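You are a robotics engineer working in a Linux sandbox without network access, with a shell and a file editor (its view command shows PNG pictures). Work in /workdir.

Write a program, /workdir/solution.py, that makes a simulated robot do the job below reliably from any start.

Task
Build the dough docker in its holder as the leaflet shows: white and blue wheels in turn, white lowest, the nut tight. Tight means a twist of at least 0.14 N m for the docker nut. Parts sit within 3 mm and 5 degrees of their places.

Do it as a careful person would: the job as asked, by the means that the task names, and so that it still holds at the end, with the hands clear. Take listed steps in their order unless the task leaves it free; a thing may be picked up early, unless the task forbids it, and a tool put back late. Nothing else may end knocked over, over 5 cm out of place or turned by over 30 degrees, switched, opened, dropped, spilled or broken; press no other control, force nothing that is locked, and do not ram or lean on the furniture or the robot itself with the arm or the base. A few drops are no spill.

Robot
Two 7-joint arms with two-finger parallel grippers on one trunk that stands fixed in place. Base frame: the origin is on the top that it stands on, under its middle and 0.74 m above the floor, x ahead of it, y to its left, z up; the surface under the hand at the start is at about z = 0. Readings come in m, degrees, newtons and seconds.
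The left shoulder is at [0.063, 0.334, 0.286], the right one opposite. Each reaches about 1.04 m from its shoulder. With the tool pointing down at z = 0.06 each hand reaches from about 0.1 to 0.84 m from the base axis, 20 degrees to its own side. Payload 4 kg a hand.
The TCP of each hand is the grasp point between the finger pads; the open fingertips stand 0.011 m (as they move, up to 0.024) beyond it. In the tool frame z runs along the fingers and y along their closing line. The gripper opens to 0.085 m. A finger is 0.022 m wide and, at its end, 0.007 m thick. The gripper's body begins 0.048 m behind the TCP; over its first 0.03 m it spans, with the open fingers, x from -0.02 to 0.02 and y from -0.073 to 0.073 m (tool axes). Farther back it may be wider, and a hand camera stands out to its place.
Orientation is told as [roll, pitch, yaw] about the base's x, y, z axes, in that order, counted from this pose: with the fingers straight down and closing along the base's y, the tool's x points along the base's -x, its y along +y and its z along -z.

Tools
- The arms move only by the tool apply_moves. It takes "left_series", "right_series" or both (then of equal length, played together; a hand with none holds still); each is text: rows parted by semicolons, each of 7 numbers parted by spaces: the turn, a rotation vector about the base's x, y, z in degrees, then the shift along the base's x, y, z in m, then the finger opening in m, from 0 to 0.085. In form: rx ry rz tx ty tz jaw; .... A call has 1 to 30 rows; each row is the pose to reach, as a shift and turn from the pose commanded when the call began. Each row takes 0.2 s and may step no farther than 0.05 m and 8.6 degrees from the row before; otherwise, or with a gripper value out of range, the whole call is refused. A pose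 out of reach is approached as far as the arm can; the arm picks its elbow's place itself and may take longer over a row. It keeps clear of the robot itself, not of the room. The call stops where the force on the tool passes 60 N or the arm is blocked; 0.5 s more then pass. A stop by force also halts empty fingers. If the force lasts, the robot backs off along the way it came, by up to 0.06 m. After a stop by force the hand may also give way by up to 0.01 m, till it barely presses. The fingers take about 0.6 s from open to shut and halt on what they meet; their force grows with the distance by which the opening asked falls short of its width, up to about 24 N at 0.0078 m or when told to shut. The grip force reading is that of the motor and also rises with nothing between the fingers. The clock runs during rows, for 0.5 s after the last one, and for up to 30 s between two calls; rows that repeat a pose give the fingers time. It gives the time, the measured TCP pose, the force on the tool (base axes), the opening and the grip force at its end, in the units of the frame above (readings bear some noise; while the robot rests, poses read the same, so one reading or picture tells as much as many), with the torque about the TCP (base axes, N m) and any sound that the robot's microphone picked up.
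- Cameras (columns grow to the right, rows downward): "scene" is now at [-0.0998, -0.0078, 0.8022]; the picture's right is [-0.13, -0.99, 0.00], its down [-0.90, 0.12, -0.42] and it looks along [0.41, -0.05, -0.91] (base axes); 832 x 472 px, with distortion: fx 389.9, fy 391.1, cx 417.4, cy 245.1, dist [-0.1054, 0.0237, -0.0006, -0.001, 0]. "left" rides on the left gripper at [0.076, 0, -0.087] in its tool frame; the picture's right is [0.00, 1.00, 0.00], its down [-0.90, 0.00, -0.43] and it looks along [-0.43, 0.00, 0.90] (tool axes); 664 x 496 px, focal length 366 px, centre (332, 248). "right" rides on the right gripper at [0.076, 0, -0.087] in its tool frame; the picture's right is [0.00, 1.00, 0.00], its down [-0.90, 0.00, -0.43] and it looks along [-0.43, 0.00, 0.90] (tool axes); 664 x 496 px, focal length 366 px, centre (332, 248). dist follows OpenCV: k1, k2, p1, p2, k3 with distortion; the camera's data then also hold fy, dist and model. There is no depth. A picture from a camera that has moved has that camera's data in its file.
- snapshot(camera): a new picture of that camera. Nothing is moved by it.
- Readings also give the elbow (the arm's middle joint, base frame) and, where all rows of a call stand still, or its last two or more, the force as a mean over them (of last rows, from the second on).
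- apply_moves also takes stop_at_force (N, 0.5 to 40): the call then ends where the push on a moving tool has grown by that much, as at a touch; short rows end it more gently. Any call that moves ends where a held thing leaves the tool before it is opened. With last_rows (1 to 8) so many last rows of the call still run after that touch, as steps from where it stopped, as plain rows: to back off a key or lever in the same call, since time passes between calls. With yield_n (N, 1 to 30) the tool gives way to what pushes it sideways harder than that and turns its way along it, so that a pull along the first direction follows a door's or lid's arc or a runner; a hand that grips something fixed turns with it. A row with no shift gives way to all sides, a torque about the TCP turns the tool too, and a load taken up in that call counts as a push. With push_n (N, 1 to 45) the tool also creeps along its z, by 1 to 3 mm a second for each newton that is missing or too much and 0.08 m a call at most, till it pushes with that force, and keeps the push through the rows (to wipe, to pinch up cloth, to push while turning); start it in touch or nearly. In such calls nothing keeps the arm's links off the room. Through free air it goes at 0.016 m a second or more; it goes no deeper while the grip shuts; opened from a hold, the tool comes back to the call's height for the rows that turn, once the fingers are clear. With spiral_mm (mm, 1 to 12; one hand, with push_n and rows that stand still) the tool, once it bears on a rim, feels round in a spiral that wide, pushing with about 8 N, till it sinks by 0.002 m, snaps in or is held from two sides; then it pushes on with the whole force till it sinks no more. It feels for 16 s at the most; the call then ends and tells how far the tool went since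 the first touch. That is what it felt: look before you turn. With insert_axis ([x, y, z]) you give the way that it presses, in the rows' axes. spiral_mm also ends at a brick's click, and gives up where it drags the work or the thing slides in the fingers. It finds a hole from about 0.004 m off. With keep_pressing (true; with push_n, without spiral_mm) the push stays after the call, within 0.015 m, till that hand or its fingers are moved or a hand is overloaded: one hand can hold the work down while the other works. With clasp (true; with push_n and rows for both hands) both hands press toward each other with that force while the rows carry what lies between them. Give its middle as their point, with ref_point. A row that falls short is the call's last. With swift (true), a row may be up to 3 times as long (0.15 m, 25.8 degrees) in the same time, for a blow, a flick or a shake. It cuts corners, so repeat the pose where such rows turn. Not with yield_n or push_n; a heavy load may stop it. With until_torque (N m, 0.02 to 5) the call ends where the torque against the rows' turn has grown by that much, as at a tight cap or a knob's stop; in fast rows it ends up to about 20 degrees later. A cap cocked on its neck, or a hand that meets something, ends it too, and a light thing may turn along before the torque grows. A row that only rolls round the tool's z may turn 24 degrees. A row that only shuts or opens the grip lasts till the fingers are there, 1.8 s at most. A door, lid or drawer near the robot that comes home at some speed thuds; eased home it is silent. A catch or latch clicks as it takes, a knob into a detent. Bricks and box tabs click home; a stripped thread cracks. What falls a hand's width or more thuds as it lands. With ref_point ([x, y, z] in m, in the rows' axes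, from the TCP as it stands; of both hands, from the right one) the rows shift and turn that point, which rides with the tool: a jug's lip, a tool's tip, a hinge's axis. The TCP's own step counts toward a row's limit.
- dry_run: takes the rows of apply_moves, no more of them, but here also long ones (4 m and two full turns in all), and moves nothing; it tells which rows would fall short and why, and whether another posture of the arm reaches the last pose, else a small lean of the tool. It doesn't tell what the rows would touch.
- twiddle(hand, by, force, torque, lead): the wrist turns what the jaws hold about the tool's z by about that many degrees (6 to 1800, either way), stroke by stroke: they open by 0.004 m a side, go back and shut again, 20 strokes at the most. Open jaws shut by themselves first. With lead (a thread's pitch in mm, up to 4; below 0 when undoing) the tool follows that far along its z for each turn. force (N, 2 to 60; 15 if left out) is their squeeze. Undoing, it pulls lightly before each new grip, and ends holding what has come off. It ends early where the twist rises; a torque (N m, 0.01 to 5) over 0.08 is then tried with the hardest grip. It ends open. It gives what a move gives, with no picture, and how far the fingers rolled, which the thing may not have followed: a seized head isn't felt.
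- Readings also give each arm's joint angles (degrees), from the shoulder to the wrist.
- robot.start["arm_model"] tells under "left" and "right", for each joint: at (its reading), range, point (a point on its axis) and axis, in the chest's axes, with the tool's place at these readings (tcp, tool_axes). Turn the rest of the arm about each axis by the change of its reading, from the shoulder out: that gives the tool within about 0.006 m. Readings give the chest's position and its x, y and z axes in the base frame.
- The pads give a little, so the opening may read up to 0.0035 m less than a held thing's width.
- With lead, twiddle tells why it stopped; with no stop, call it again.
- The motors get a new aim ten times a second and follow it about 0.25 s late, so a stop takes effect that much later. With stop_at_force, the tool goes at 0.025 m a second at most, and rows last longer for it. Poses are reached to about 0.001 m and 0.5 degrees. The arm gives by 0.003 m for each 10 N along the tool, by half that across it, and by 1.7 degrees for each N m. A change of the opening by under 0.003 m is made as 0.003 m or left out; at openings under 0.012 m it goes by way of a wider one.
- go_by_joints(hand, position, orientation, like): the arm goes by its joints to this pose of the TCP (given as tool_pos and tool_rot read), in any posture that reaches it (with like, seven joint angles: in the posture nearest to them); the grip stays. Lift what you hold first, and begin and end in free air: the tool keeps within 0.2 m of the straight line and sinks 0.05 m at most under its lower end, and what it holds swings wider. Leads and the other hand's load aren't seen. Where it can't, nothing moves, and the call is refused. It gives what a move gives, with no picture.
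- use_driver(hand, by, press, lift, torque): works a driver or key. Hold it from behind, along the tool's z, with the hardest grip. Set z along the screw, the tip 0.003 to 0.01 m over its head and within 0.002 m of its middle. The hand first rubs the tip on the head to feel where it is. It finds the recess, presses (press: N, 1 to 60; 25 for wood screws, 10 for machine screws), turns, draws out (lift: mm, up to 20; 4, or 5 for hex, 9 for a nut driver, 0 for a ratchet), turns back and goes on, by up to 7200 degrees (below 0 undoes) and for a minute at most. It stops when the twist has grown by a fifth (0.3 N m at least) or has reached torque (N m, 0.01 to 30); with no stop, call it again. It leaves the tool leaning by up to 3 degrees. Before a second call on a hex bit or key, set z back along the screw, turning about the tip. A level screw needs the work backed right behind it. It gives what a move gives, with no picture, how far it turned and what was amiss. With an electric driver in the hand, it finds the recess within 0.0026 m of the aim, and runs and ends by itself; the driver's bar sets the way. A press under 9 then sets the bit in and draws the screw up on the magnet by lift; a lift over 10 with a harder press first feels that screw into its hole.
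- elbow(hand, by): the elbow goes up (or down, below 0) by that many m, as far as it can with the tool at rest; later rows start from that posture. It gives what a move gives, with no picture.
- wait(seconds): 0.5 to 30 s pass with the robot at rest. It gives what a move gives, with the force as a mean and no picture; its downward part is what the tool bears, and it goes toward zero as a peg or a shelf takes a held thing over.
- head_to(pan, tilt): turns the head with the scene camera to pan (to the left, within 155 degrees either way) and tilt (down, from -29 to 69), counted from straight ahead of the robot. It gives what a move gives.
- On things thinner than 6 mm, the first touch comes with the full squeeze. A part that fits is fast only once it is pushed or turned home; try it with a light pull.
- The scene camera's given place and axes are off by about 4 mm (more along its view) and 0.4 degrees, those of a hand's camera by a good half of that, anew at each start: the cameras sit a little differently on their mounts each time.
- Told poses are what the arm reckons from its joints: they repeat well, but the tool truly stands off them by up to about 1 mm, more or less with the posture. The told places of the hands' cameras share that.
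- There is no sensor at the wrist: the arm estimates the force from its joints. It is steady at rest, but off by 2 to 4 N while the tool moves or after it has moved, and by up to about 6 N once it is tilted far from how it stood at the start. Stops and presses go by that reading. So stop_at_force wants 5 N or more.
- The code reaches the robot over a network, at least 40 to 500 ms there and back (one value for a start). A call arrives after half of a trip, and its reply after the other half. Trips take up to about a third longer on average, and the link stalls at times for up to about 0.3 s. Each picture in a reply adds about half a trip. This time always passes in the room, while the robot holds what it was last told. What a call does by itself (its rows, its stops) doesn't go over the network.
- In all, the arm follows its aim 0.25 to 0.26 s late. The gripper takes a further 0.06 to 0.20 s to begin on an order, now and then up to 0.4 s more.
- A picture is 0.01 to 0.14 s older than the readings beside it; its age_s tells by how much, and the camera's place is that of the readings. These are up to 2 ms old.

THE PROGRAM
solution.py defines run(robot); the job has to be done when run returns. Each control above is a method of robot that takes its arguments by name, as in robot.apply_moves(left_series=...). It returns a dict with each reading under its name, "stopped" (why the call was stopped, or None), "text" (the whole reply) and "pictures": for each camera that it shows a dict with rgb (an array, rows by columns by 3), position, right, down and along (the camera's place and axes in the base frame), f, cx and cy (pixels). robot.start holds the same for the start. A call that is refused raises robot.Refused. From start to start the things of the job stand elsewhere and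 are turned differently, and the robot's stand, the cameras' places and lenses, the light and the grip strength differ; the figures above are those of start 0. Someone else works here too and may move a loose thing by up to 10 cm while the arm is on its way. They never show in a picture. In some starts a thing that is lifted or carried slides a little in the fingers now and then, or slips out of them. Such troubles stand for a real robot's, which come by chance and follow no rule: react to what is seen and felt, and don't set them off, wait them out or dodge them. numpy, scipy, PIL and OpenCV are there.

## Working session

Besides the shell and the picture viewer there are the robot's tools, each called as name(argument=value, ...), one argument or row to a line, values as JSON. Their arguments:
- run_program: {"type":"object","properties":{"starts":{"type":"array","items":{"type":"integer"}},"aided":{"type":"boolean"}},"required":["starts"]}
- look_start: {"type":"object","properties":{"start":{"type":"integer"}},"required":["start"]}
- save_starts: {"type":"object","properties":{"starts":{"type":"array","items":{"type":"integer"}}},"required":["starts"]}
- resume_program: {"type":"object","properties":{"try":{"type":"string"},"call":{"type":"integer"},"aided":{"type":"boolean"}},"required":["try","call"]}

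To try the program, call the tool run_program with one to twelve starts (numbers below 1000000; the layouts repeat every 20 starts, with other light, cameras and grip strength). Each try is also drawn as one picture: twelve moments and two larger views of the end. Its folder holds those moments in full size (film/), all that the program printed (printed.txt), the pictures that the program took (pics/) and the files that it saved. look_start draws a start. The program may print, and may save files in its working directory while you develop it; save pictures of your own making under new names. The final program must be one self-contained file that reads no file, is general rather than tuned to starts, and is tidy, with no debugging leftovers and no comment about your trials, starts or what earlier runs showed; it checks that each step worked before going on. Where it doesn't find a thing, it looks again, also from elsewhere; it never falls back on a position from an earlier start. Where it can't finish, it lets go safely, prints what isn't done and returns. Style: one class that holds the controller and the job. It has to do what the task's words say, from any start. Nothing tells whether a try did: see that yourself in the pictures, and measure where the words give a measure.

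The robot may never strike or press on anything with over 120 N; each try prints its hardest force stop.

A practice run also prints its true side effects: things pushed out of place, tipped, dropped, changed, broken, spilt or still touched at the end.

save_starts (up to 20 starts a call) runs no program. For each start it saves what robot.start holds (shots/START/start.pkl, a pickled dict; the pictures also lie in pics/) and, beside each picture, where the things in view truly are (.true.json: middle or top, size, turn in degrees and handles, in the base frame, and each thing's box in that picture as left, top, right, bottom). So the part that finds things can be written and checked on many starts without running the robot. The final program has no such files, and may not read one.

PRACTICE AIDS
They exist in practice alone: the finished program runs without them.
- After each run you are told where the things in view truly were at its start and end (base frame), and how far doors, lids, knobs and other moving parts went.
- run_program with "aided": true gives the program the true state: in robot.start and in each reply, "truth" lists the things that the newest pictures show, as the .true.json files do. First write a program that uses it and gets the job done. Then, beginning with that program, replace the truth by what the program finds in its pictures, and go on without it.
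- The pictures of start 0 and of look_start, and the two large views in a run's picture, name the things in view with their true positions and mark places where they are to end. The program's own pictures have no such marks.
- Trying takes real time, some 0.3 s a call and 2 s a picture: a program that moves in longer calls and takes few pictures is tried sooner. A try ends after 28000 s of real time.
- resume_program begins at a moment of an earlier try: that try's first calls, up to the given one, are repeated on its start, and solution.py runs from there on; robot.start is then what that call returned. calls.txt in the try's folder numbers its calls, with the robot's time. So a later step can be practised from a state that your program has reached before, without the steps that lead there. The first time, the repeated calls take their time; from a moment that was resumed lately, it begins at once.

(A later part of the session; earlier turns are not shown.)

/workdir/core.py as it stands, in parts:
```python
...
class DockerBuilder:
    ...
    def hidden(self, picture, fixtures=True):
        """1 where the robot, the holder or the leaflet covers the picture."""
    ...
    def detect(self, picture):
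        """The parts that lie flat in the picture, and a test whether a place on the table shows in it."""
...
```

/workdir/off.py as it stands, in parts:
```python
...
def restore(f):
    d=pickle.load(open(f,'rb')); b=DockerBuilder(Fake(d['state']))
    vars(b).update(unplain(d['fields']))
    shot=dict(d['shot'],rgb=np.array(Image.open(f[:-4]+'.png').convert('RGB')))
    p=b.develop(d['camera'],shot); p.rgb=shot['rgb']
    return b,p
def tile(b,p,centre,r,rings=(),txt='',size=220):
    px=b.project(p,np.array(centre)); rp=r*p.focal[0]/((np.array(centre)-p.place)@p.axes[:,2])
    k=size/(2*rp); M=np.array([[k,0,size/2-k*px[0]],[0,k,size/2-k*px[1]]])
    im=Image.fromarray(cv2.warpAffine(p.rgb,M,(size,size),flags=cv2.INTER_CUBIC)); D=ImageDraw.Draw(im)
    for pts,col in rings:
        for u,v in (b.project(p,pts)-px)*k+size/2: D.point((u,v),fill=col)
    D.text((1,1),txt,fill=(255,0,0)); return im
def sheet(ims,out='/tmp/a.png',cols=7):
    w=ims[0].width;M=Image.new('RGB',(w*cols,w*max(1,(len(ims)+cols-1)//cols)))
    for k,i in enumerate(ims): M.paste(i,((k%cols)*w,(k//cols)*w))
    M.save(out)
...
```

run_program(
  starts=[0,4,15,5,8,10,12,17,19,21,22,23],
  aided=true,
)

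```text
start 0: the program ran to its end; ended at 355 s after 103 calls; force stops 0; side effects: none; picture: runs/013_start0/film.png
truly, at the start (base frame, m): end disc middle [0.1, -0.066, 0.004], turned 96.0 degrees; white pin wheel middle [0.077, -0.138, 0.005], turned 7.0 degrees; wheel spacer middle [0.129, 0.223, 0.005], turned 146.0 degrees; blue pin wheel middle [0.214, -0.008, 0.005], turned 22.0 degrees; wheel spacer middle [0.212, 0.174, 0.005], turned -40.0 degrees; white pin wheel middle [0.102, 0.051, 0.005], turned -53.0 degrees; wheel spacer middle [0.152, -0.227, 0.005], turned 66.0 degrees; blue pin wheel middle [0.303, 0.294, 0.005], turned 2.0 degrees; wheel spacer middle [0.18, -0.33, 0.005], turned -123.0 degrees; white pin wheel middle [0.281, 0.087, 0.005], turned 20.0 degrees; wheel spacer middle [0.261, -0.11, 0.005], turned 88.0 degrees; blue pin wheel middle [0.401, 0.153, 0.005], turned 98.0 degrees; end disc middle [0.249, -0.229, 0.004], turned -179.0 degrees; docker nut middle [0.245, -0.168, 0.006], turned -177.0 degrees; leaflet middle [0.517, -0.113, 0.133], turned -88.0 degrees; docker frame middle [0.345, -0.122, 0.097], turned -90.0 degrees
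truly, at the end (base frame, m): end disc middle [0.1, -0.066, 0.004], turned 96.0 degrees; white pin wheel middle [0.077, -0.138, 0.005], turned 7.0 degrees; wheel spacer middle [0.129, 0.223, 0.005], turned 146.0 degrees; blue pin wheel middle [0.214, -0.008, 0.005], turned 22.0 degrees; wheel spacer middle [0.212, 0.174, 0.005], turned -40.0 degrees; white pin wheel middle [0.102, 0.051, 0.005], turned -53.0 degrees; wheel spacer middle [0.152, -0.227, 0.005], turned 66.0 degrees; blue pin wheel middle [0.303, 0.294, 0.005], turned 2.0 degrees; wheel spacer middle [0.18, -0.33, 0.005], turned -123.0 degrees; white pin wheel middle [0.281, 0.087, 0.005], turned 20.0 degrees; wheel spacer middle [0.261, -0.11, 0.005], turned 88.0 degrees; blue pin wheel middle [0.401, 0.153, 0.005], turned 98.0 degrees; end disc middle [0.249, -0.229, 0.004], turned -179.0 degrees; docker nut middle [0.345, -0.033, 0.172], turned 122.0 degrees; docker frame middle [0.345, -0.122, 0.097], turned -90.0 degrees; leaflet middle [0.517, -0.113, 0.133], turned -88.0 degrees
real 453

start 4: the program ran to its end; ended at 358 s after 102 calls; force stops 0; side effects: none; picture: runs/013_start4/film.png
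truly, at the start (base frame, m): end disc middle [0.158, -0.126, 0.004], turned 110.0 degrees; white pin wheel middle [0.363, 0.141, 0.005], turned 133.0 degrees; wheel spacer middle [0.488, 0.045, 0.005], turned 93.0 degrees; blue pin wheel middle [0.273, -0.025, 0.005], turned -3.0 degrees; wheel spacer middle [0.455, -0.045, 0.005], turned -124.0 degrees; white pin wheel middle [0.465, 0.117, 0.005], turned -92.0 degrees; wheel spacer middle [0.317, -0.266, 0.005], turned 126.0 degrees; blue pin wheel middle [0.141, 0.202, 0.005], turned -155.0 degrees; wheel spacer middle [0.235, -0.189, 0.005], turned 14.0 degrees; white pin wheel middle [0.279, -0.116, 0.005], turned 131.0 degrees; wheel spacer middle [0.22, -0.263, 0.005], turned -74.0 degrees; blue pin wheel middle [0.365, 0.28, 0.005], turned -172.0 degrees; end disc middle [0.258, 0.16, 0.004], turned 98.0 degrees; docker nut middle [0.341, -0.209, 0.006], turned 46.0 degrees; leaflet middle [0.62, 0.011, 0.133], turned -91.0 degrees; docker frame middle [0.395, -0.072, 0.097], turned -90.0 degrees
truly, at the end (base frame, m): end disc middle [0.158, -0.126, 0.004], turned 110.0 degrees; white pin wheel middle [0.363, 0.141, 0.005], turned 133.0 degrees; wheel spacer middle [0.488, 0.045, 0.005], turned 93.0 degrees; blue pin wheel middle [0.273, -0.025, 0.005], turned -3.0 degrees; wheel spacer middle [0.455, -0.045, 0.005], turned -124.0 degrees; white pin wheel middle [0.465, 0.117, 0.005], turned -92.0 degrees; wheel spacer middle [0.317, -0.266, 0.005], turned 126.0 degrees; blue pin wheel middle [0.141, 0.202, 0.005], turned -155.0 degrees; wheel spacer middle [0.235, -0.189, 0.005], turned 14.0 degrees; white pin wheel middle [0.279, -0.116, 0.005], turned 131.0 degrees; wheel spacer middle [0.22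, -0.263, 0.005], turned -74.0 degrees; blue pin wheel middle [0.365, 0.28, 0.005], turned -172.0 degrees; end disc middle [0.258, 0.16, 0.004], turned 98.0 degrees; docker nut middle [0.395, 0.017, 0.172], turned 46.0 degrees; docker frame middle [0.395, -0.072, 0.097], turned -90.0 degrees; leaflet middle [0.62, 0.011, 0.133], turned -91.0 degrees
real 444

start 15: the program ran to its end; ended at 60 s after 22 calls; force stops 0; side effects: none; picture: runs/013_start15/film.png
truly, at the start (base frame, m): end disc middle [0.417, 0.208, 0.004], turned -169.0 degrees; white pin wheel middle [0.16, 0.298, 0.005], turned 6.0 degrees; wheel spacer middle [0.417, 0.101, 0.005], turned -104.0 degrees; blue pin wheel middle [0.265, 0.292, 0.005], turned 146.0 degrees; wheel spacer middle [0.093, -0.054, 0.005], turned 180.0 degrees; white pin wheel middle [0.189, 0.414, 0.005], turned -102.0 degrees; wheel spacer middle [0.247, -0.048, 0.005], turned 15.0 degrees; wheel spacer middle [0.17, -0.145, 0.005], turned 131.0 degrees; white pin wheel middle [0.257, 0.204, 0.005], turned 90.0 degrees; wheel spacer middle [0.218, 0.032, 0.005], turned -47.0 degrees; blue pin wheel middle [0.371, 0.41, 0.005], turned 169.0 degrees; end disc middle [0.354, -0.138, 0.004], turned -29.0 degrees; docker nut middle [0.168, 0.071, 0.006], turned -75.0 degrees; docker frame middle [0.345, 0.078, 0.097], turned -90.0 degrees; leaflet middle [0.559, 0.155, 0.133], turned -89.0 degrees
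truly, at the end (base frame, m): end disc middle [0.417, 0.208, 0.004], turned -169.0 degrees; white pin wheel middle [0.16, 0.298, 0.005], turned 6.0 degrees; wheel spacer middle [0.417, 0.101, 0.005], turned -104.0 degrees; blue pin wheel middle [0.265, 0.292, 0.005], turned 146.0 degrees; wheel spacer middle [0.093, -0.054, 0.005], turned 180.0 degrees; white pin wheel middle [0.189, 0.414, 0.005], turned -102.0 degrees; wheel spacer middle [0.247, -0.048, 0.005], turned 15.0 degrees; blue pin wheel middle [0.083, 0.427, 0.005], turned -109.0 degrees; wheel spacer middle [0.17, -0.145, 0.005], turned 131.0 degrees; white pin wheel middle [0.257, 0.204, 0.005], turned 90.0 degrees; wheel spacer middle [0.218, 0.032, 0.005], turned -47.0 degrees; blue pin wheel middle [0.371, 0.41, 0.005], turned 169.0 degrees; end disc middle [0.354, -0.138, 0.004], turned -29.0 degrees; docker nut middle [0.168, 0.071, 0.006], turned -75.0 degrees; copper hopper middle [0.39, 0.608, 0.022], turned -90.0 degrees; spindle block middle [0.425, 0.708, 0.01], turned -90.0 degrees
ch
    elif self.take_up(grip):
         ~~~~~~~~~~~~^^^^^^
  File "solution.py", line 1195, in take_up
    x0=g.part.xy.copy(); ok=super().take_up(g)
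                            ~~~~~~~~~~~~~~~^^^
  File "solution.py", line 911, in take_up
    self.note(self.take(hand))
              ~~~~~~~~~^^^^^^
  File "solution.py", line 1191, in take
    return super().take(c)
           ~~~~~~~~~~~~^^^
  File "solution.py", line 404, in take
    return self.develop(camera, self.call("snapshot", camera=camera)["pictures"][camera])
                                ~~~~~~~~~^^^^^^^^^^^^^^^^^^^^^^^^^^^
  File "solution.py", line 1168, in call
    pickle.dump(dict(fields=plain(d),state=st,shot=shot,camera=k['camera']),open(name+'.pkl','wb'))
    ~~~~~~~~~~~^^^^^^^^^^^^^^^^^^^^^^^^^^^^^^^^^^^^^^^^^^^^^^^^^^^^^^^^^^^^^^^^^^^^^^^^^^^^^^^^^^^^
AttributeError: Can't get local object 'run.<locals>.<lambda>'

real 122

start 5: the program ran to its end; ended at 220 s after 142 calls; force stops 0; side effects: none; picture: runs/013_start5/film.png
truly, at the start (base frame, m): end disc middle [0.247, -0.001, 0.004], turned -90.0 degrees; white pin wheel middle [0.356, 0.371, 0.005], turned -83.0 degrees; wheel spacer middle [0.308, -0.068, 0.005], turned 166.0 degrees; blue pin wheel middle [0.463, 0.098, 0.005], turned -134.0 degrees; wheel spacer middle [0.257, 0.423, 0.005], turned -162.0 degrees; white pin wheel middle [0.309, 0.27, 0.005], turned -151.0 degrees; wheel spacer middle [0.279, -0.215, 0.005], turned 12.0 degrees; blue pin wheel middle [0.466, 0.402, 0.005], turned -119.0 degrees; wheel spacer middle [0.212, 0.155, 0.005], turned -12.0 degrees; white pin wheel middle [0.211, 0.277, 0.005], turned -98.0 degrees; wheel spacer middle [0.187, 0.028, 0.005], turned 135.0 degrees; blue pin wheel middle [0.461, 0.278, 0.005], turned -160.0 degrees; end disc middle [0.111, -0.021, 0.004], turned 42.0 degrees; docker nut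 middle [0.337, 0.142, 0.006], turned 92.0 degrees; docker frame middle [0.395, 0.028, 0.097], turned -90.0 degrees; leaflet middle [0.614, 0.098, 0.133], turned -90.0 degrees
truly, at the end (base frame, m): white pin wheel middle [0.395, 0.118, 0.091], turned -135.0 degrees; blue pin wheel middle [0.395, 0.118, 0.071], turned -164.0 degrees; white pin wheel middle [0.395, 0.118, 0.051], turned -168.0 degrees; wheel spacer middle [0.279, -0.215, 0.005], turned 12.0 degrees; wheel spacer middle [0.212, 0.155, 0.005], turned -12.0 degrees; white pin wheel middle [0.211, 0.277, 0.005], turned -98.0 degrees; blue pin wheel middle [0.309, -0.005, 0.005], turned -69.0 degrees; end disc middle [0.111, -0.021, 0.004], turned 42.0 degrees; docker nut middle [0.337, 0.142, 0.006], turned 92.0 degrees; docker frame middle [0.395, 0.028, 0.097], turned -90.0 degrees
 elif self.take_up(grip):
         ~~~~~~~~~~~~^^^^^^
  File "solution.py", line 1195, in take_up
    x0=g.part.xy.copy(); ok=super().take_up(g)
                            ~~~~~~~~~~~~~~~^^^
  File "solution.py", line 911, in take_up
    self.note(self.take(hand))
              ~~~~~~~~~^^^^^^
  File "solution.py", line 1191, in take
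    return super().take(c)
           ~~~~~~~~~~~~^^^
  File "solution.py", line 404, in take
    return self.develop(camera, self.call("snapshot", camera=camera)["pictures"][camera])
                                ~~~~~~~~~^^^^^^^^^^^^^^^^^^^^^^^^^^^
  File "solution.py", line 1168, in call
    pickle.dump(dict(fields=plain(d),state=st,shot=shot,camera=k['camera']),open(name+'.pkl','wb'))
    ~~~~~~~~~~~^^^^^^^^^^^^^^^^^^^^^^^^^^^^^^^^^^^^^^^^^^^^^^^^^^^^^^^^^^^^^^^^^^^^^^^^^^^^^^^^^^^^
AttributeError: Can't get local object 'drop_test.<locals>.<lambda>'

real 361

start 8: the program ran to its end; ended at 263 s after 158 calls; force stops 0; side effects: none; picture: runs/013_start8/film.png
truly, at the start (base frame, m): end disc middle [0.302, 0.144, 0.004], turned -129.0 degrees; white pin wheel middle [0.15, -0.045, 0.005], turned 161.0 degrees; wheel spacer middle [0.402, 0.016, 0.005], turned 2.0 degrees; blue pin wheel middle [0.223, 0.222, 0.005], turned -162.0 degrees; wheel spacer middle [0.21, -0.368, 0.005], turned 93.0 degrees; white pin wheel middle [0.212, 0.085, 0.005], turned 108.0 degrees; wheel spacer middle [0.273, -0.008, 0.005], turned -124.0 degrees; blue pin wheel middle [0.075, 0.111, 0.005], turned -116.0 degrees; wheel spacer middle [0.112, -0.121, 0.005], turned 145.0 degrees; white pin wheel middle [0.23, -0.145, 0.005], turned -74.0 degrees; wheel spacer middle [0.406, -0.114, 0.005], turned -127.0 degrees; blue pin wheel middle [0.398, 0.242, 0.005], turned -52.0 degrees; end disc middle [0.091, -0.205, 0.004], turned -85.0 degrees; docker nut middle [0.191, -0.226, 0.006], turned -70.0 degrees; docker frame middle [0.345, -0.122, 0.097], turned -90.0 degrees; leaflet middle [0.572, -0.125, 0.133], turned -90.0 degrees
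truly, at the end (base frame, m): white pin wheel middle [0.346, -0.032, 0.051], turned 74.0 degrees; blue pin wheel middle [0.075, 0.111, 0.005], turned -116.0 degrees; wheel spacer middle [0.217, 0.021, 0.005], turned 130.0 degrees; white pin wheel middle [0.23, -0.145, 0.005], turned -74.0 degrees; wheel spacer middle [0.406, -0.114, 0.005], turned -127.0 degrees; end disc middle [0.091, -0.205, 0.004], turned -85.0 degrees; docker nut middle [0.191, -0.226, 0.006], turned -70.0 degrees; docker frame middle [0.345, -0.122, 0.097], turned -90.0 degrees
 elif self.take_up(grip):
         ~~~~~~~~~~~~^^^^^^
  File "solution.py", line 1195, in take_up
    x0=g.part.xy.copy(); ok=super().take_up(g)
                            ~~~~~~~~~~~~~~~^^^
  File "solution.py", line 911, in take_up
    self.note(self.take(hand))
              ~~~~~~~~~^^^^^^
  File "solution.py", line 1191, in take
    return super().take(c)
           ~~~~~~~~~~~~^^^
  File "solution.py", line 404, in take
    return self.develop(camera, self.call("snapshot", camera=camera)["pictures"][camera])
                                ~~~~~~~~~^^^^^^^^^^^^^^^^^^^^^^^^^^^
  File "solution.py", line 1168, in call
    pickle.dump(dict(fields=plain(d),state=st,shot=shot,camera=k['camera']),open(name+'.pkl','wb'))
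    ~~~~~~~~~~~^^^^^^^^^^^^^^^^^^^^^^^^^^^^^^^^^^^^^^^^^^^^^^^^^^^^^^^^^^^^^^^^^^^^^^^^^^^^^^^^^^^^
AttributeError: Can't get local object 'drop_test.<locals>.<lambda>'

real 394

start 10: the program ran to its end; ended at 303 s after 153 calls; force stops 0; side effects: none; picture: runs/013_start10/film.png
truly, at the start (base frame, m): end disc middle [0.319, -0.371, 0.004], turned -139.0 degrees; white pin wheel middle [0.179, -0.022, 0.005], turned 45.0 degrees; wheel spacer middle [0.295, -0.126, 0.005], turned -165.0 degrees; blue pin wheel middle [0.336, 0.153, 0.005], turned -125.0 degrees; wheel spacer middle [0.49, -0.151, 0.005], turned -7.0 degrees; white pin wheel middle [0.442, 0.138, 0.005], turned 24.0 degrees; wheel spacer middle [0.293, -0.19, 0.005], turned -54.0 degrees; blue pin wheel middle [0.149, 0.217, 0.005], turned -167.0 degrees; wheel spacer middle [0.254, -0.316, 0.005], turned 159.0 degrees; white pin wheel middle [0.193, -0.108, 0.005], turned -93.0 degrees; wheel spacer middle [0.315, -0.007, 0.005], turned 97.0 degrees; blue pin wheel middle [0.466, 0.32, 0.005], turned 163.0 degrees; end disc middle [0.465, -0.09, 0.004], turned -173.0 degrees; docker nut middle [0.271, -0.077, 0.006], turned -32.0 degrees; docker frame middle [0.395, -0.072, 0.097], turned -90.0 degrees; leaflet middle [0.614, -0.002, 0.133], turned -90.0 degrees
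truly, at the end (base frame, m): white pin wheel middle [0.395, 0.018, 0.051], turned 15.0 degrees; wheel spacer middle [0.295, -0.126, 0.005], turned -165.0 degrees; blue pin wheel middle [0.395, 0.018, 0.071], turned -155.0 degrees; wheel spacer middle [0.49, -0.151, 0.005], turned -7.0 degrees; white pin wheel middle [0.395, 0.018, 0.091], turned 14.0 degrees; wheel spacer middle [0.395, 0.018, 0.081], turned -11.0 degrees; blue pin wheel middle [0.076, -0.049, 0.005], turned 111.0 degrees; wheel spacer middle [0.254, -0.316, 0.005], turned 159.0 degrees; white pin wheel middle [0.193, -0.108, 0.005], turned -93.0 degrees; wheel spacer middle [0.395, 0.018, 0.061], turned -51.0 degrees; blue pin wheel middle [0.466, 0.32, 0.005], turned 163.0 degrees; end disc middle [0.465, -0.09, 0.004], turned -173.0 degrees; docker nut middle [0.271, -0.077, 0.006], turned -32.0 degrees; docker frame middle [0.395, -0.072, 0.097], turned -90.0 degrees; leaflet middle [0.614, -0.002, 0.133], turned -90.0 degrees
 elif self.take_up(grip):
         ~~~~~~~~~~~~^^^^^^
  File "solution.py", line 1195, in take_up
    x0=g.part.xy.copy(); ok=super().take_up(g)
                            ~~~~~~~~~~~~~~~^^^
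  File "solution.py", line 911, in take_up
    self.note(self.take(hand))
              ~~~~~~~~~^^^^^^
  File "solution.py", line 1191, in take
    return super().take(c)
           ~~~~~~~~~~~~^^^
  File "solution.py", line 404, in take
    return self.develop(camera, self.call("snapshot", camera=camera)["pictures"][camera])
                                ~~~~~~~~~^^^^^^^^^^^^^^^^^^^^^^^^^^^
  File "solution.py", line 1168, in call
    pickle.dump(dict(fields=plain(d),state=st,shot=shot,camera=k['camera']),open(name+'.pkl','wb'))
    ~~~~~~~~~~~^^^^^^^^^^^^^^^^^^^^^^^^^^^^^^^^^^^^^^^^^^^^^^^^^^^^^^^^^^^^^^^^^^^^^^^^^^^^^^^^^^^^
AttributeError: Can't get local object 'drop_test.<locals>.<lambda>'

real 390

start 12: the program ran to its end; ended at 186 s after 112 calls; force stops 0; side effects: none; picture: runs/013_start12/film.png
truly, at the start (base frame, m): end disc middle [0.473, -0.107, 0.004], turned 11.0 degrees; white pin wheel middle [0.183, 0.301, 0.005], turned -59.0 degrees; wheel spacer middle [0.45, 0.129, 0.005], turned -161.0 degrees; blue pin wheel middle [0.468, -0.035, 0.005], turned -81.0 degrees; wheel spacer middle [0.252, -0.057, 0.005], turned -23.0 degrees; white pin wheel middle [0.3, 0.199, 0.005], turned -56.0 degrees; wheel spacer middle [0.193, -0.113, 0.005], turned 106.0 degrees; blue pin wheel middle [0.157, 0.102, 0.005], turned 30.0 degrees; wheel spacer middle [0.412, -0.237, 0.005], turned 176.0 degrees; white pin wheel middle [0.348, 0.112, 0.005], turned 96.0 degrees; wheel spacer middle [0.328, -0.19, 0.005], turned 69.0 degrees; blue pin wheel middle [0.467, 0.269, 0.005], turned -53.0 degrees; end disc middle [0.239, -0.223, 0.004], turned -19.0 degrees; docker nut middle [0.228, 0.01, 0.006], turned 167.0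 degrees; leaflet middle [0.614, -0.002, 0.133], turned -90.0 degrees; docker frame middle [0.395, -0.072, 0.097], turned -90.0 degrees
truly, at the end (base frame, m): white pin wheel middle [0.183, 0.301, 0.005], turned -59.0 degrees; white pin wheel middle [0.3, 0.199, 0.005], turned -56.0 degrees; wheel spacer middle [0.193, -0.113, 0.005], turned 106.0 degrees; blue pin wheel middle [0.157, 0.102, 0.005], turned 30.0 degrees; wheel spacer middle [0.412, -0.237, 0.005], turned 176.0 degrees; wheel spacer middle [0.328, -0.19, 0.005], turned 69.0 degrees; blue pin wheel middle [0.467, 0.269, 0.005], turned -53.0 degrees; end disc middle [0.174, -0.251, 0.004], turned -24.0 degrees; docker nut middle [0.228, 0.01, 0.006], turned 167.0 degrees; docker frame middle [0.395, -0.072, 0.097], turned -90.0 degrees; leaflet middle [0.614, -0.002, 0.133], turned -90.0 degrees; mill crank middle [0.275, 0.418, 0.026], turned 0.0 degrees
 elif self.take_up(grip):
         ~~~~~~~~~~~~^^^^^^
  File "solution.py", line 1195, in take_up
    x0=g.part.xy.copy(); ok=super().take_up(g)
                            ~~~~~~~~~~~~~~~^^^
  File "solution.py", line 911, in take_up
    self.note(self.take(hand))
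              ~~~~~~~~~^^^^^^
  File "solution.py", line 1191, in take
    return super().take(c)
           ~~~~~~~~~~~~^^^
  File "solution.py", line 404, in take
    return self.develop(camera, self.call("snapshot", camera=camera)["pictures"][camera])
                                ~~~~~~~~~^^^^^^^^^^^^^^^^^^^^^^^^^^^
  File "solution.py", line 1168, in call
    pickle.dump(dict(fields=plain(d),state=st,shot=shot,camera=k['camera']),open(name+'.pkl','wb'))
    ~~~~~~~~~~~^^^^^^^^^^^^^^^^^^^^^^^^^^^^^^^^^^^^^^^^^^^^^^^^^^^^^^^^^^^^^^^^^^^^^^^^^^^^^^^^^^^^
AttributeError: Can't get local object 'drop_test.<locals>.<lambda>'

real 288

start 17: the program ran to its end; ended at 289 s after 155 calls; force stops 0; side effects: none; picture: runs/013_start17/film.png
truly, at the start (base frame, m): end disc middle [0.27, -0.219, 0.004], turned 85.0 degrees; white pin wheel middle [0.133, -0.144, 0.005], turned -21.0 degrees; wheel spacer middle [0.224, -0.189, 0.005], turned 112.0 degrees; blue pin wheel middle [0.285, 0.255, 0.005], turned 91.0 degrees; wheel spacer middle [0.442, 0.26, 0.005], turned 4.0 degrees; white pin wheel middle [0.229, 0.13, 0.005], turned 60.0 degrees; wheel spacer middle [0.312, -0.139, 0.005], turned -166.0 degrees; blue pin wheel middle [0.086, 0.209, 0.005], turned 1.0 degrees; wheel spacer middle [0.317, 0.08, 0.005], turned 169.0 degrees; white pin wheel middle [0.317, 0.163, 0.005], turned 5.0 degrees; wheel spacer middle [0.349, -0.295, 0.005], turned 17.0 degrees; blue pin wheel middle [0.52, 0.199, 0.005], turned 177.0 degrees; end disc middle [0.215, -0.28, 0.004], turned -51.0 degrees; docker nut middle [0.269, -0.086, 0.006], turned -55.0 degrees; leaflet middle [0.557, -0.106, 0.133], turned -91.0 degrees; docker frame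 middle [0.395, -0.072, 0.097], turned -90.0 degrees
truly, at the end (base frame, m): white pin wheel middle [0.133, -0.144, 0.005], turned -21.0 degrees; blue pin wheel middle [0.285, 0.255, 0.005], turned 91.0 degrees; wheel spacer middle [0.343, -0.054, 0.01], turned -125.0 degrees; white pin wheel middle [0.395, 0.017, 0.091], turned 44.0 degrees; wheel spacer middle [0.312, -0.139, 0.005], turned -166.0 degrees; blue pin wheel middle [0.086, 0.209, 0.005], turned 1.0 degrees; white pin wheel middle [0.395, 0.017, 0.051], turned -11.0 degrees; wheel spacer middle [0.349, -0.295, 0.005], turned 17.0 degrees; blue pin wheel middle [0.395, 0.017, 0.071], turned 152.0 degrees; end disc middle [0.215, -0.28, 0.004], turned -51.0 degrees; docker nut middle [0.269, -0.086, 0.006], turned -55.0 degrees; docker frame middle [0.395, -0.072, 0.097], turned -90.0 degrees; leaflet middle [0.557, -0.106, 0.133], turned -91.0 degrees
m(m[:3]),np.degrees(m[3:]).round(2).tolist()) for c,m in s.mounts.items()},'holder',mm(s.holder[:2]),{k:sum(p.kind==k for p in s.parts) for k in PARTS})
    ~~~~~~~~~~~~~~~~~^^^
  File "solution.py", line 756, in calibrate
    pictures.append(self.take(hand))
                    ~~~~~~~~~^^^^^^
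  File "solution.py", line 1191, in take
    return super().take(c)
           ~~~~~~~~~~~~^^^
  File "solution.py", line 404, in take
    return self.develop(camera, self.call("snapshot", camera=camera)["pictures"][camera])
                                ~~~~~~~~~^^^^^^^^^^^^^^^^^^^^^^^^^^^
  File "solution.py", line 1168, in call
    pickle.dump(dict(fields=plain(d),state=st,shot=shot,camera=k['camera']),open(name+'.pkl','wb'))
    ~~~~~~~~~~~^^^^^^^^^^^^^^^^^^^^^^^^^^^^^^^^^^^^^^^^^^^^^^^^^^^^^^^^^^^^^^^^^^^^^^^^^^^^^^^^^^^^
AttributeError: Can't get local object 'drop_test.<locals>.<lambda>'

real 416

start 19: the program ran to its end; ended at 176 s after 105 calls; force stops 0; side effects: none; picture: runs/013_start19/film.png
truly, at the start (base frame, m): end disc middle [0.196, -0.204, 0.004], turned 126.0 degrees; white pin wheel middle [0.26, -0.119, 0.005], turned 100.0 degrees; wheel spacer middle [0.282, 0.059, 0.005], turned -60.0 degrees; blue pin wheel middle [0.301, 0.274, 0.005], turned -96.0 degrees; wheel spacer middle [0.091, -0.151, 0.005], turned -143.0 degrees; white pin wheel middle [0.391, 0.151, 0.005], turned -8.0 degrees; wheel spacer middle [0.136, -0.163, 0.005], turned 87.0 degrees; blue pin wheel middle [0.249, 0.145, 0.005], turned -2.0 degrees; wheel spacer middle [0.235, 0.036, 0.005], turned 87.0 degrees; white pin wheel middle [0.125, 0.209, 0.005], turned -33.0 degrees; wheel spacer middle [0.268, -0.239, 0.005], turned -72.0 degrees; blue pin wheel middle [0.442, 0.291, 0.005], turned -112.0 degrees; end disc middle [0.132, -0.288, 0.004], turned 2.0 degrees; docker nut middle [0.148, 0.017, 0.006], turned -119.0 degrees; leaflet middle [0.558, -0.003, 0.133], turned -89.0 degrees; docker frame middle [0.345, -0.072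, 0.097], turned -90.0 degrees
truly, at the end (base frame, m): white pin wheel middle [0.433, -0.013, 0.005], turned -117.0 degrees; wheel spacer middle [0.282, 0.059, 0.005], turned -60.0 degrees; blue pin wheel middle [0.301, 0.274, 0.005], turned -96.0 degrees; wheel spacer middle [0.091, -0.151, 0.005], turned -143.0 degrees; white pin wheel middle [0.345, 0.018, 0.051], turned -15.0 degrees; wheel spacer middle [0.136, -0.163, 0.005], turned 87.0 degrees; blue pin wheel middle [0.345, 0.018, 0.071], turned -23.0 degrees; white pin wheel middle [0.125, 0.209, 0.005], turned -33.0 degrees; wheel spacer middle [0.268, -0.239, 0.005], turned -72.0 degrees; end disc middle [0.132, -0.288, 0.004], turned 2.0 degrees; docker nut middle [0.148, 0.017, 0.006], turned -119.0 degrees; docker frame middle [0.345, -0.072, 0.097], turned -90.0 degrees
 elif self.take_up(grip):
         ~~~~~~~~~~~~^^^^^^
  File "solution.py", line 1195, in take_up
    x0=g.part.xy.copy(); ok=super().take_up(g)
                            ~~~~~~~~~~~~~~~^^^
  File "solution.py", line 911, in take_up
    self.note(self.take(hand))
              ~~~~~~~~~^^^^^^
  File "solution.py", line 1191, in take
    return super().take(c)
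           ~~~~~~~~~~~~^^^
  File "solution.py", line 404, in take
    return self.develop(camera, self.call("snapshot", camera=camera)["pictures"][camera])
                                ~~~~~~~~~^^^^^^^^^^^^^^^^^^^^^^^^^^^
  File "solution.py", line 1168, in call
    pickle.dump(dict(fields=plain(d),state=st,shot=shot,camera=k['camera']),open(name+'.pkl','wb'))
    ~~~~~~~~~~~^^^^^^^^^^^^^^^^^^^^^^^^^^^^^^^^^^^^^^^^^^^^^^^^^^^^^^^^^^^^^^^^^^^^^^^^^^^^^^^^^^^^
AttributeError: Can't get local object 'drop_test.<locals>.<lambda>'

real 289

start 21: the program ran to its end; ended at 138 s after 69 calls; force stops 0; side effects: none; picture: runs/013_start21/film.png
truly, at the start (base frame, m): end disc middle [0.238, 0.031, 0.004], turned 15.0 degrees; white pin wheel middle [0.309, 0.251, 0.005], turned 91.0 degrees; wheel spacer middle [0.412, 0.211, 0.005], turned -26.0 degrees; blue pin wheel middle [0.327, 0.158, 0.005], turned -78.0 degrees; wheel spacer middle [0.256, -0.172, 0.005], turned 122.0 degrees; white pin wheel middle [0.465, 0.048, 0.005], turned -10.0 degrees; wheel spacer middle [0.235, -0.115, 0.005], turned -164.0 degrees; blue pin wheel middle [0.397, 0.285, 0.005], turned 88.0 degrees; wheel spacer middle [0.287, 0.02, 0.005], turned -65.0 degrees; white pin wheel middle [0.442, 0.142, 0.005], turned -120.0 degrees; wheel spacer middle [0.425, -0.214, 0.005], turned -133.0 degrees; blue pin wheel middle [0.494, 0.3, 0.005], turned 47.0 degrees; end disc middle [0.169, 0.027, 0.004], turned -180.0 degrees; docker nut middle [0.307, -0.172, 0.006], turned -152.0 degrees; docker frame middle [0.395, -0.072, 0.097], turned -90.0 degrees; leaflet middle [0.621, -0.017, 0.133], turned -91.0 degrees
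truly, at the end (base frame, m): end disc middle [0.238, 0.031, 0.004], turned 15.0 degrees; white pin wheel middle [0.309, 0.251, 0.005], turned 91.0 degrees; wheel spacer middle [0.412, 0.211, 0.005], turned -26.0 degrees; blue pin wheel middle [0.327, 0.158, 0.005], turned -78.0 degrees; wheel spacer middle [0.256, -0.172, 0.005], turned 122.0 degrees; white pin wheel middle [0.395, 0.017, 0.051], turned -13.0 degrees; wheel spacer middle [0.235, -0.115, 0.005], turned -164.0 degrees; blue pin wheel middle [0.397, 0.285, 0.005], turned 88.0 degrees; wheel spacer middle [0.336, 0.005, 0.005], turned -52.0 degrees; white pin wheel middle [0.442, 0.142, 0.005], turned -120.0 degrees; wheel spacer middle [0.425, -0.214, 0.005], turned -133.0 degrees; blue pin wheel middle [0.494, 0.3, 0.005], turned 47.0 degrees; docker nut middle [0.307, -0.172, 0.006], turned -152.0 degrees; docker frame middle [0.395, -0.072, 0.097], turned -90.0 degrees; mill crank middle [0.275, 0.417, 0.026], turned 0.0 degrees; copper hopper middle [0.44, 0.458, 0.022], turned -90.0 degrees
 elif self.take_up(grip):
         ~~~~~~~~~~~~^^^^^^
  File "solution.py", line 1195, in take_up
    x0=g.part.xy.copy(); ok=super().take_up(g)
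                            ~~~~~~~~~~~~~~~^^^
  File "solution.py", line 911, in take_up
    self.note(self.take(hand))
              ~~~~~~~~~^^^^^^
  File "solution.py", line 1191, in take
    return super().take(c)
           ~~~~~~~~~~~~^^^
  File "solution.py", line 404, in take
    return self.develop(camera, self.call("snapshot", camera=camera)["pictures"][camera])
                                ~~~~~~~~~^^^^^^^^^^^^^^^^^^^^^^^^^^^
  File "solution.py", line 1168, in call
    pickle.dump(dict(fields=plain(d),state=st,shot=shot,camera=k['camera']),open(name+'.pkl','wb'))
    ~~~~~~~~~~~^^^^^^^^^^^^^^^^^^^^^^^^^^^^^^^^^^^^^^^^^^^^^^^^^^^^^^^^^^^^^^^^^^^^^^^^^^^^^^^^^^^^
AttributeError: Can't get local object 'drop_test.<locals>.<lambda>'

real 228

start 22: the program ran to its end; ended at 285 s after 156 calls; force stops 0; side effects: none; picture: runs/013_start22/film.png
truly, at the start (base frame, m): end disc middle [0.231, -0.125, 0.004], turned 168.0 degrees; white pin wheel middle [0.273, -0.298, 0.005], turned -177.0 degrees; wheel spacer middle [0.256, -0.211, 0.005], turned -136.0 degrees; blue pin wheel middle [0.222, -0.039, 0.005], turned 111.0 degrees; wheel spacer middle [0.412, -0.166, 0.005], turned -38.0 degrees; white pin wheel middle [0.371, 0.066, 0.005], turned -44.0 degrees; wheel spacer middle [0.181, -0.221, 0.005], turned 178.0 degrees; blue pin wheel middle [0.02, 0.156, 0.005], turned -166.0 degrees; wheel spacer middle [0.426, -0.282, 0.005], turned 139.0 degrees; white pin wheel middle [0.203, 0.264, 0.005], turned 34.0 degrees; wheel spacer middle [0.099, -0.197, 0.005], turned 120.0 degrees; blue pin wheel middle [0.275, 0.102, 0.005], turned 11.0 degrees; end disc middle [0.424, -0.013, 0.004], turned 70.0 degrees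; docker nut middle [0.365, -0.325, 0.006], turned 97.0 degrees; docker frame middle [0.345, -0.122, 0.097], turned -90.0 degrees; leaflet middle [0.564, -0.052, 0.133], turned -90.0 degrees
truly, at the end (base frame, m): end disc middle [0.231, -0.125, 0.004], turned 168.0 degrees; white pin wheel middle [0.345, -0.032, 0.091], turned 166.0 degrees; wheel spacer middle [0.256, -0.211, 0.005], turned -136.0 degrees; blue pin wheel middle [0.345, -0.032, 0.071], turned 113.0 degrees; white pin wheel middle [0.345, -0.032, 0.051], turned -75.0 degrees; blue pin wheel middle [0.02, 0.156, 0.005], turned -166.0 degrees; white pin wheel middle [0.203, 0.264, 0.005], turned 34.0 degrees; wheel spacer middle [0.099, -0.197, 0.005], turned 120.0 degrees; blue pin wheel middle [0.434, -0.038, 0.005], turned -157.0 degrees; mill crank middle [0.225, 0.368, 0.026], turned 0.0 degrees; ring burr middle [0.275, 0.453, 0.014], turned -90.0 degrees; crank nut middle [0.245, 0.518, 0.006], turned -90.0 degrees; crank grip middle [0.303, 0.518, 0.015], turned -90.0 degrees; bearing sleeve middle [0.36, 0.518, 0.025], turned -90.0 degrees; square spindle middle [0.425, 0.508, 0.066], turned -90.0 degrees; mill base middle [0.315, 0.643, 0.059], turned -90.0 degrees
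 elif self.take_up(grip):
         ~~~~~~~~~~~~^^^^^^
  File "solution.py", line 1195, in take_up
    x0=g.part.xy.copy(); ok=super().take_up(g)
                            ~~~~~~~~~~~~~~~^^^
  File "solution.py", line 911, in take_up
    self.note(self.take(hand))
              ~~~~~~~~~^^^^^^
  File "solution.py", line 1191, in take
    return super().take(c)
           ~~~~~~~~~~~~^^^
  File "solution.py", line 404, in take
    return self.develop(camera, self.call("snapshot", camera=camera)["pictures"][camera])
                                ~~~~~~~~~^^^^^^^^^^^^^^^^^^^^^^^^^^^
  File "solution.py", line 1168, in call
    pickle.dump(dict(fields=plain(d),state=st,shot=shot,camera=k['camera']),open(name+'.pkl','wb'))
    ~~~~~~~~~~~^^^^^^^^^^^^^^^^^^^^^^^^^^^^^^^^^^^^^^^^^^^^^^^^^^^^^^^^^^^^^^^^^^^^^^^^^^^^^^^^^^^^
AttributeError: Can't get local object 'drop_test.<locals>.<lambda>'

real 400

start 23: the program ran to its end; ended at 125 s after 70 calls; force stops 0; side effects: none; picture: runs/013_start23/film.png
truly, at the start (base frame, m): end disc middle [0.115, -0.081, 0.004], turned -34.0 degrees; white pin wheel middle [0.297, 0.005, 0.005], turned -77.0 degrees; wheel spacer middle [0.079, -0.2, 0.005], turned -56.0 degrees; blue pin wheel middle [0.413, -0.136, 0.005], turned -113.0 degrees; wheel spacer middle [0.244, -0.19, 0.005], turned 96.0 degrees; white pin wheel middle [0.263, 0.116, 0.005], turned 46.0 degrees; wheel spacer middle [0.283, -0.306, 0.005], turned 15.0 degrees; blue pin wheel middle [0.103, 0.168, 0.005], turned 31.0 degrees; wheel spacer middle [0.162, -0.24, 0.005], turned 54.0 degrees; white pin wheel middle [0.395, 0.055, 0.005], turned -10.0 degrees; wheel spacer middle [0.243, -0.064, 0.005], turned 60.0 degrees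; blue pin wheel middle [0.399, 0.15, 0.005], turned 121.0 degrees; end disc middle [0.222, -0.365, 0.004], turned -124.0 degrees; docker nut middle [0.369, -0.434, 0.006], turned 89.0 degrees; leaflet middle [0.564, -0.152, 0.133], turned -90.0 degrees; docker frame middle [0.345, -0.222, 0.097], turned -90.0 degrees
truly, at the end (base frame, m): end disc middle [0.345, -0.132, 0.042], turned -117.0 degrees; white pin wheel middle [0.345, -0.133, 0.051], turned -96.0 degrees; wheel spacer middle [0.079, -0.2, 0.005], turned -56.0 degrees; blue pin wheel middle [0.413, -0.132, 0.005], turned -122.0 degrees; wheel spacer middle [0.244, -0.19, 0.005], turned 96.0 degrees; white pin wheel middle [0.43, -0.222, 0.005], turned 78.0 degrees; wheel spacer middle [0.283, -0.306, 0.005], turned 15.0 degrees; blue pin wheel middle [0.103, 0.168, 0.005], turned 31.0 degrees; wheel spacer middle [0.162, -0.24, 0.005], turned 54.0 degrees; white pin wheel middle [0.395, 0.055, 0.005], turned -10.0 degrees; wheel spacer middle [0.243, -0.064, 0.005], turned 60.0 degrees; blue pin wheel middle [0.399, 0.15, 0.005], turned 121.0 degrees; end disc middle [0.222, -0.365, 0.004], turned -124.0 degrees; docker nut middle [0.369, -0.434, 0.006], turned 89.0 degrees; docker frame middle [0.345, -0.222, 0.097], turned -90.0 degrees; leaflet middle [0.564, -0.152, 0.133], turned -90.0 degrees
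 elif self.take_up(grip):
         ~~~~~~~~~~~~^^^^^^
  File "solution.py", line 1195, in take_up
    x0=g.part.xy.copy(); ok=super().take_up(g)
                            ~~~~~~~~~~~~~~~^^^
  File "solution.py", line 911, in take_up
    self.note(self.take(hand))
              ~~~~~~~~~^^^^^^
  File "solution.py", line 1191, in take
    return super().take(c)
           ~~~~~~~~~~~~^^^
  File "solution.py", line 404, in take
    return self.develop(camera, self.call("snapshot", camera=camera)["pictures"][camera])
                                ~~~~~~~~~^^^^^^^^^^^^^^^^^^^^^^^^^^^
  File "solution.py", line 1168, in call
    pickle.dump(dict(fields=plain(d),state=st,shot=shot,camera=k['camera']),open(name+'.pkl','wb'))
    ~~~~~~~~~~~^^^^^^^^^^^^^^^^^^^^^^^^^^^^^^^^^^^^^^^^^^^^^^^^^^^^^^^^^^^^^^^^^^^^^^^^^^^^^^^^^^^^
AttributeError: Can't get local object 'drop_test.<locals>.<lambda>'

real 223
```

```bash
cd /workdir && grep -h DROP runs/013_*/log.txt | cut -c1-160; grep -h -E " T |RUN DOWN|STOP the twist" runs/013_start0/log.txt runs/013_start4/log.txt | cut -c1-170; grep -h -E "left the tool" runs/013_*/log.txt | cut -c1-200
```

```text
[138 261] DROP blue wheel at [-22.4, -55.7] v 0.015 -> [([-319.9, -66.8, 5.0], 180)]
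[109 180] DROP spacer at [47.7, -36.4] v 0.0 -> [([76.1, -16.7, 5.0], 0)]
[139 234] DROP spacer at [-40.0, 0.0] v 0.015 -> [([-52.4, -71.3, 10.0], 90)]
[102 170] DROP white wheel at [51.9, -30.1] v 0.0 -> [([88.9, -32.4, 5.0], 0)]
[66 132] DROP spacer at [-9.0, -17.9] v 0.03 -> [([-58.1, -12.4, 5.0], 0)]
[153 278] DROP blue wheel at [11.9, -16.1] v 0.03 -> [([89.2, -6.3, 5.0], 0)]
[67 119] DROP white wheel at [-40.0, 0.0] v 0.03 -> [([84.9, -90.0, 5.0], 0)]
[139 213] DROP blue wheel at [-40.0, 0.0] v 0.015 -> [([-85.5, -123.9, 5.0], 0)]
[155 256] DROP spacer at [-138.7, 57.1] v 0.015 -> [([-127.7, 52.6, 5.0], 0)]
[51 288]    twiddle STOP the twist at the wrist rose to the torque asked for [0.3444, -0.0321, 0.1895] [1.6, 1.0, 0.5] ['fingers rolled: 55.0', 'strokes: 2']
[53 301]    twiddle STOP the twist at the wrist rose to the torque asked for [0.3448, -0.032, 0.1907] [0.6, 0.2, -0.8] ['fingers rolled: 2.0', 'strokes: 2']
[57 310] RUN DOWN True
[63 317] T 0 179.8 0.0 [123.0] 0.0268
[66 320] T 0.3 179.8 0.0 [123.0] 0.0268
[69 323] T 0.6 179.5 0.2 [123.0] 0.0268
[72 326] T 0.9 179.5 0.16 [123.0] 0.0268
[75 328] T 1.2 179.1 0.26 [122.0] 0.0268
[78 331] T 1.5 179.1 0.26 [122.0] 0.0268
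[81 334] T 2 178.4 0.24 [122.0] 0.0268
[84 337] T 2.5 177.7 0.2 [122.0] 0.0268
[87 340] T 3 177.4 0.21 [122.0] 0.0268
[90 342] T 4 176.1 0.11 [122.0] 0.0268
[93 345] T 5 175.3 0.06 [122.0] 0.0268
[96 348] T 6 174.4 0.17 [122.0] 0.0268
[99 351] T 8 172.2 0.17 [122.0] 0.0268
[102 354] T open 172.2 -0.04 [122.0] 0.0389
[51 304]    twiddle STOP the twist at the wrist rose to the torque asked for [0.3939, 0.0176, 0.1907] [0.8, 0.5, 0.6] ['fingers rolled: 53.0', 'strokes: 3']
[53 317]    twiddle STOP the twist at the wrist rose to the torque asked for [0.3957, 0.0178, 0.1909] [-0.1, -0.5, 0.9] ['fingers rolled: 1.0', 'strokes: 2']
[56 319] RUN DOWN True
[62 325] T 0 -179.9 0.06 [46.0] 0.0267
[65 328] T 0.3 179.8 0.18 [46.0] 0.0267
[68 330] T 0.6 179.8 0.17 [46.0] 0.0267
[71 332] T 0.9 179.7 0.33 [46.0] 0.0267
[74 335] T 1.2 179.5 0.46 [46.0] 0.0267
[77 337] T 1.5 179.5 0.45 [46.0] 0.0267
[80 340] T 2 178.7 0.48 [45.0] 0.0267
[83 342] T 2.5 178.4 0.45 [45.0] 0.0267
[86 344] T 3 177.7 0.48 [46.0] 0.0267
[89 347] T 4 176.7 0.45 [45.0] 0.0267
[92 349] T 5 175.8 0.38 [45.0] 0.0267
[95 351] T 6 174.8 0.47 [45.0] 0.0267
[98 354] T 8 172.6 0.42 [45.0] 0.0267
[101 356] T open 172.1 0.08 [46.0] 0.0387
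```

```bash
cd /workdir && grep -n "fixtures=\|fixtures " core.py; cat > t25.py <<'E'
from off import *
ims=[]
for f in sorted(glob.glob('runs/013_start17/d*odd*.pkl')+glob.glob('runs/013_start17/d*drop*.pkl')):
    b,p=restore(f); c=np.array([0.343,-0.054,0.01])
    F=[q for q in b.detect(p)[0] if np.linalg.norm(q.xy-c[:2])<0.03]
    ims.append(tile(b,p,c,0.05,[],str([(q.kind,round(q.contrast,2)) for q in F]),300))
    q=p; q.rgb=np.dstack([p.tones['grey']*255,p.tones['table']*120,b.hidden(p)*200]).astype(np.uint8); ims.append(tile(b,q,c,0.05,[],'',300))
sheet(ims[::2]+ims[1::2],cols=len(ims)//2)
E
python t25.py
```

```text
468:    def hidden(self, picture, fixtures=True):
475:        solids = self.solids() if fixtures else self.solids()[:len(MAST) + len(HANDS)]
```

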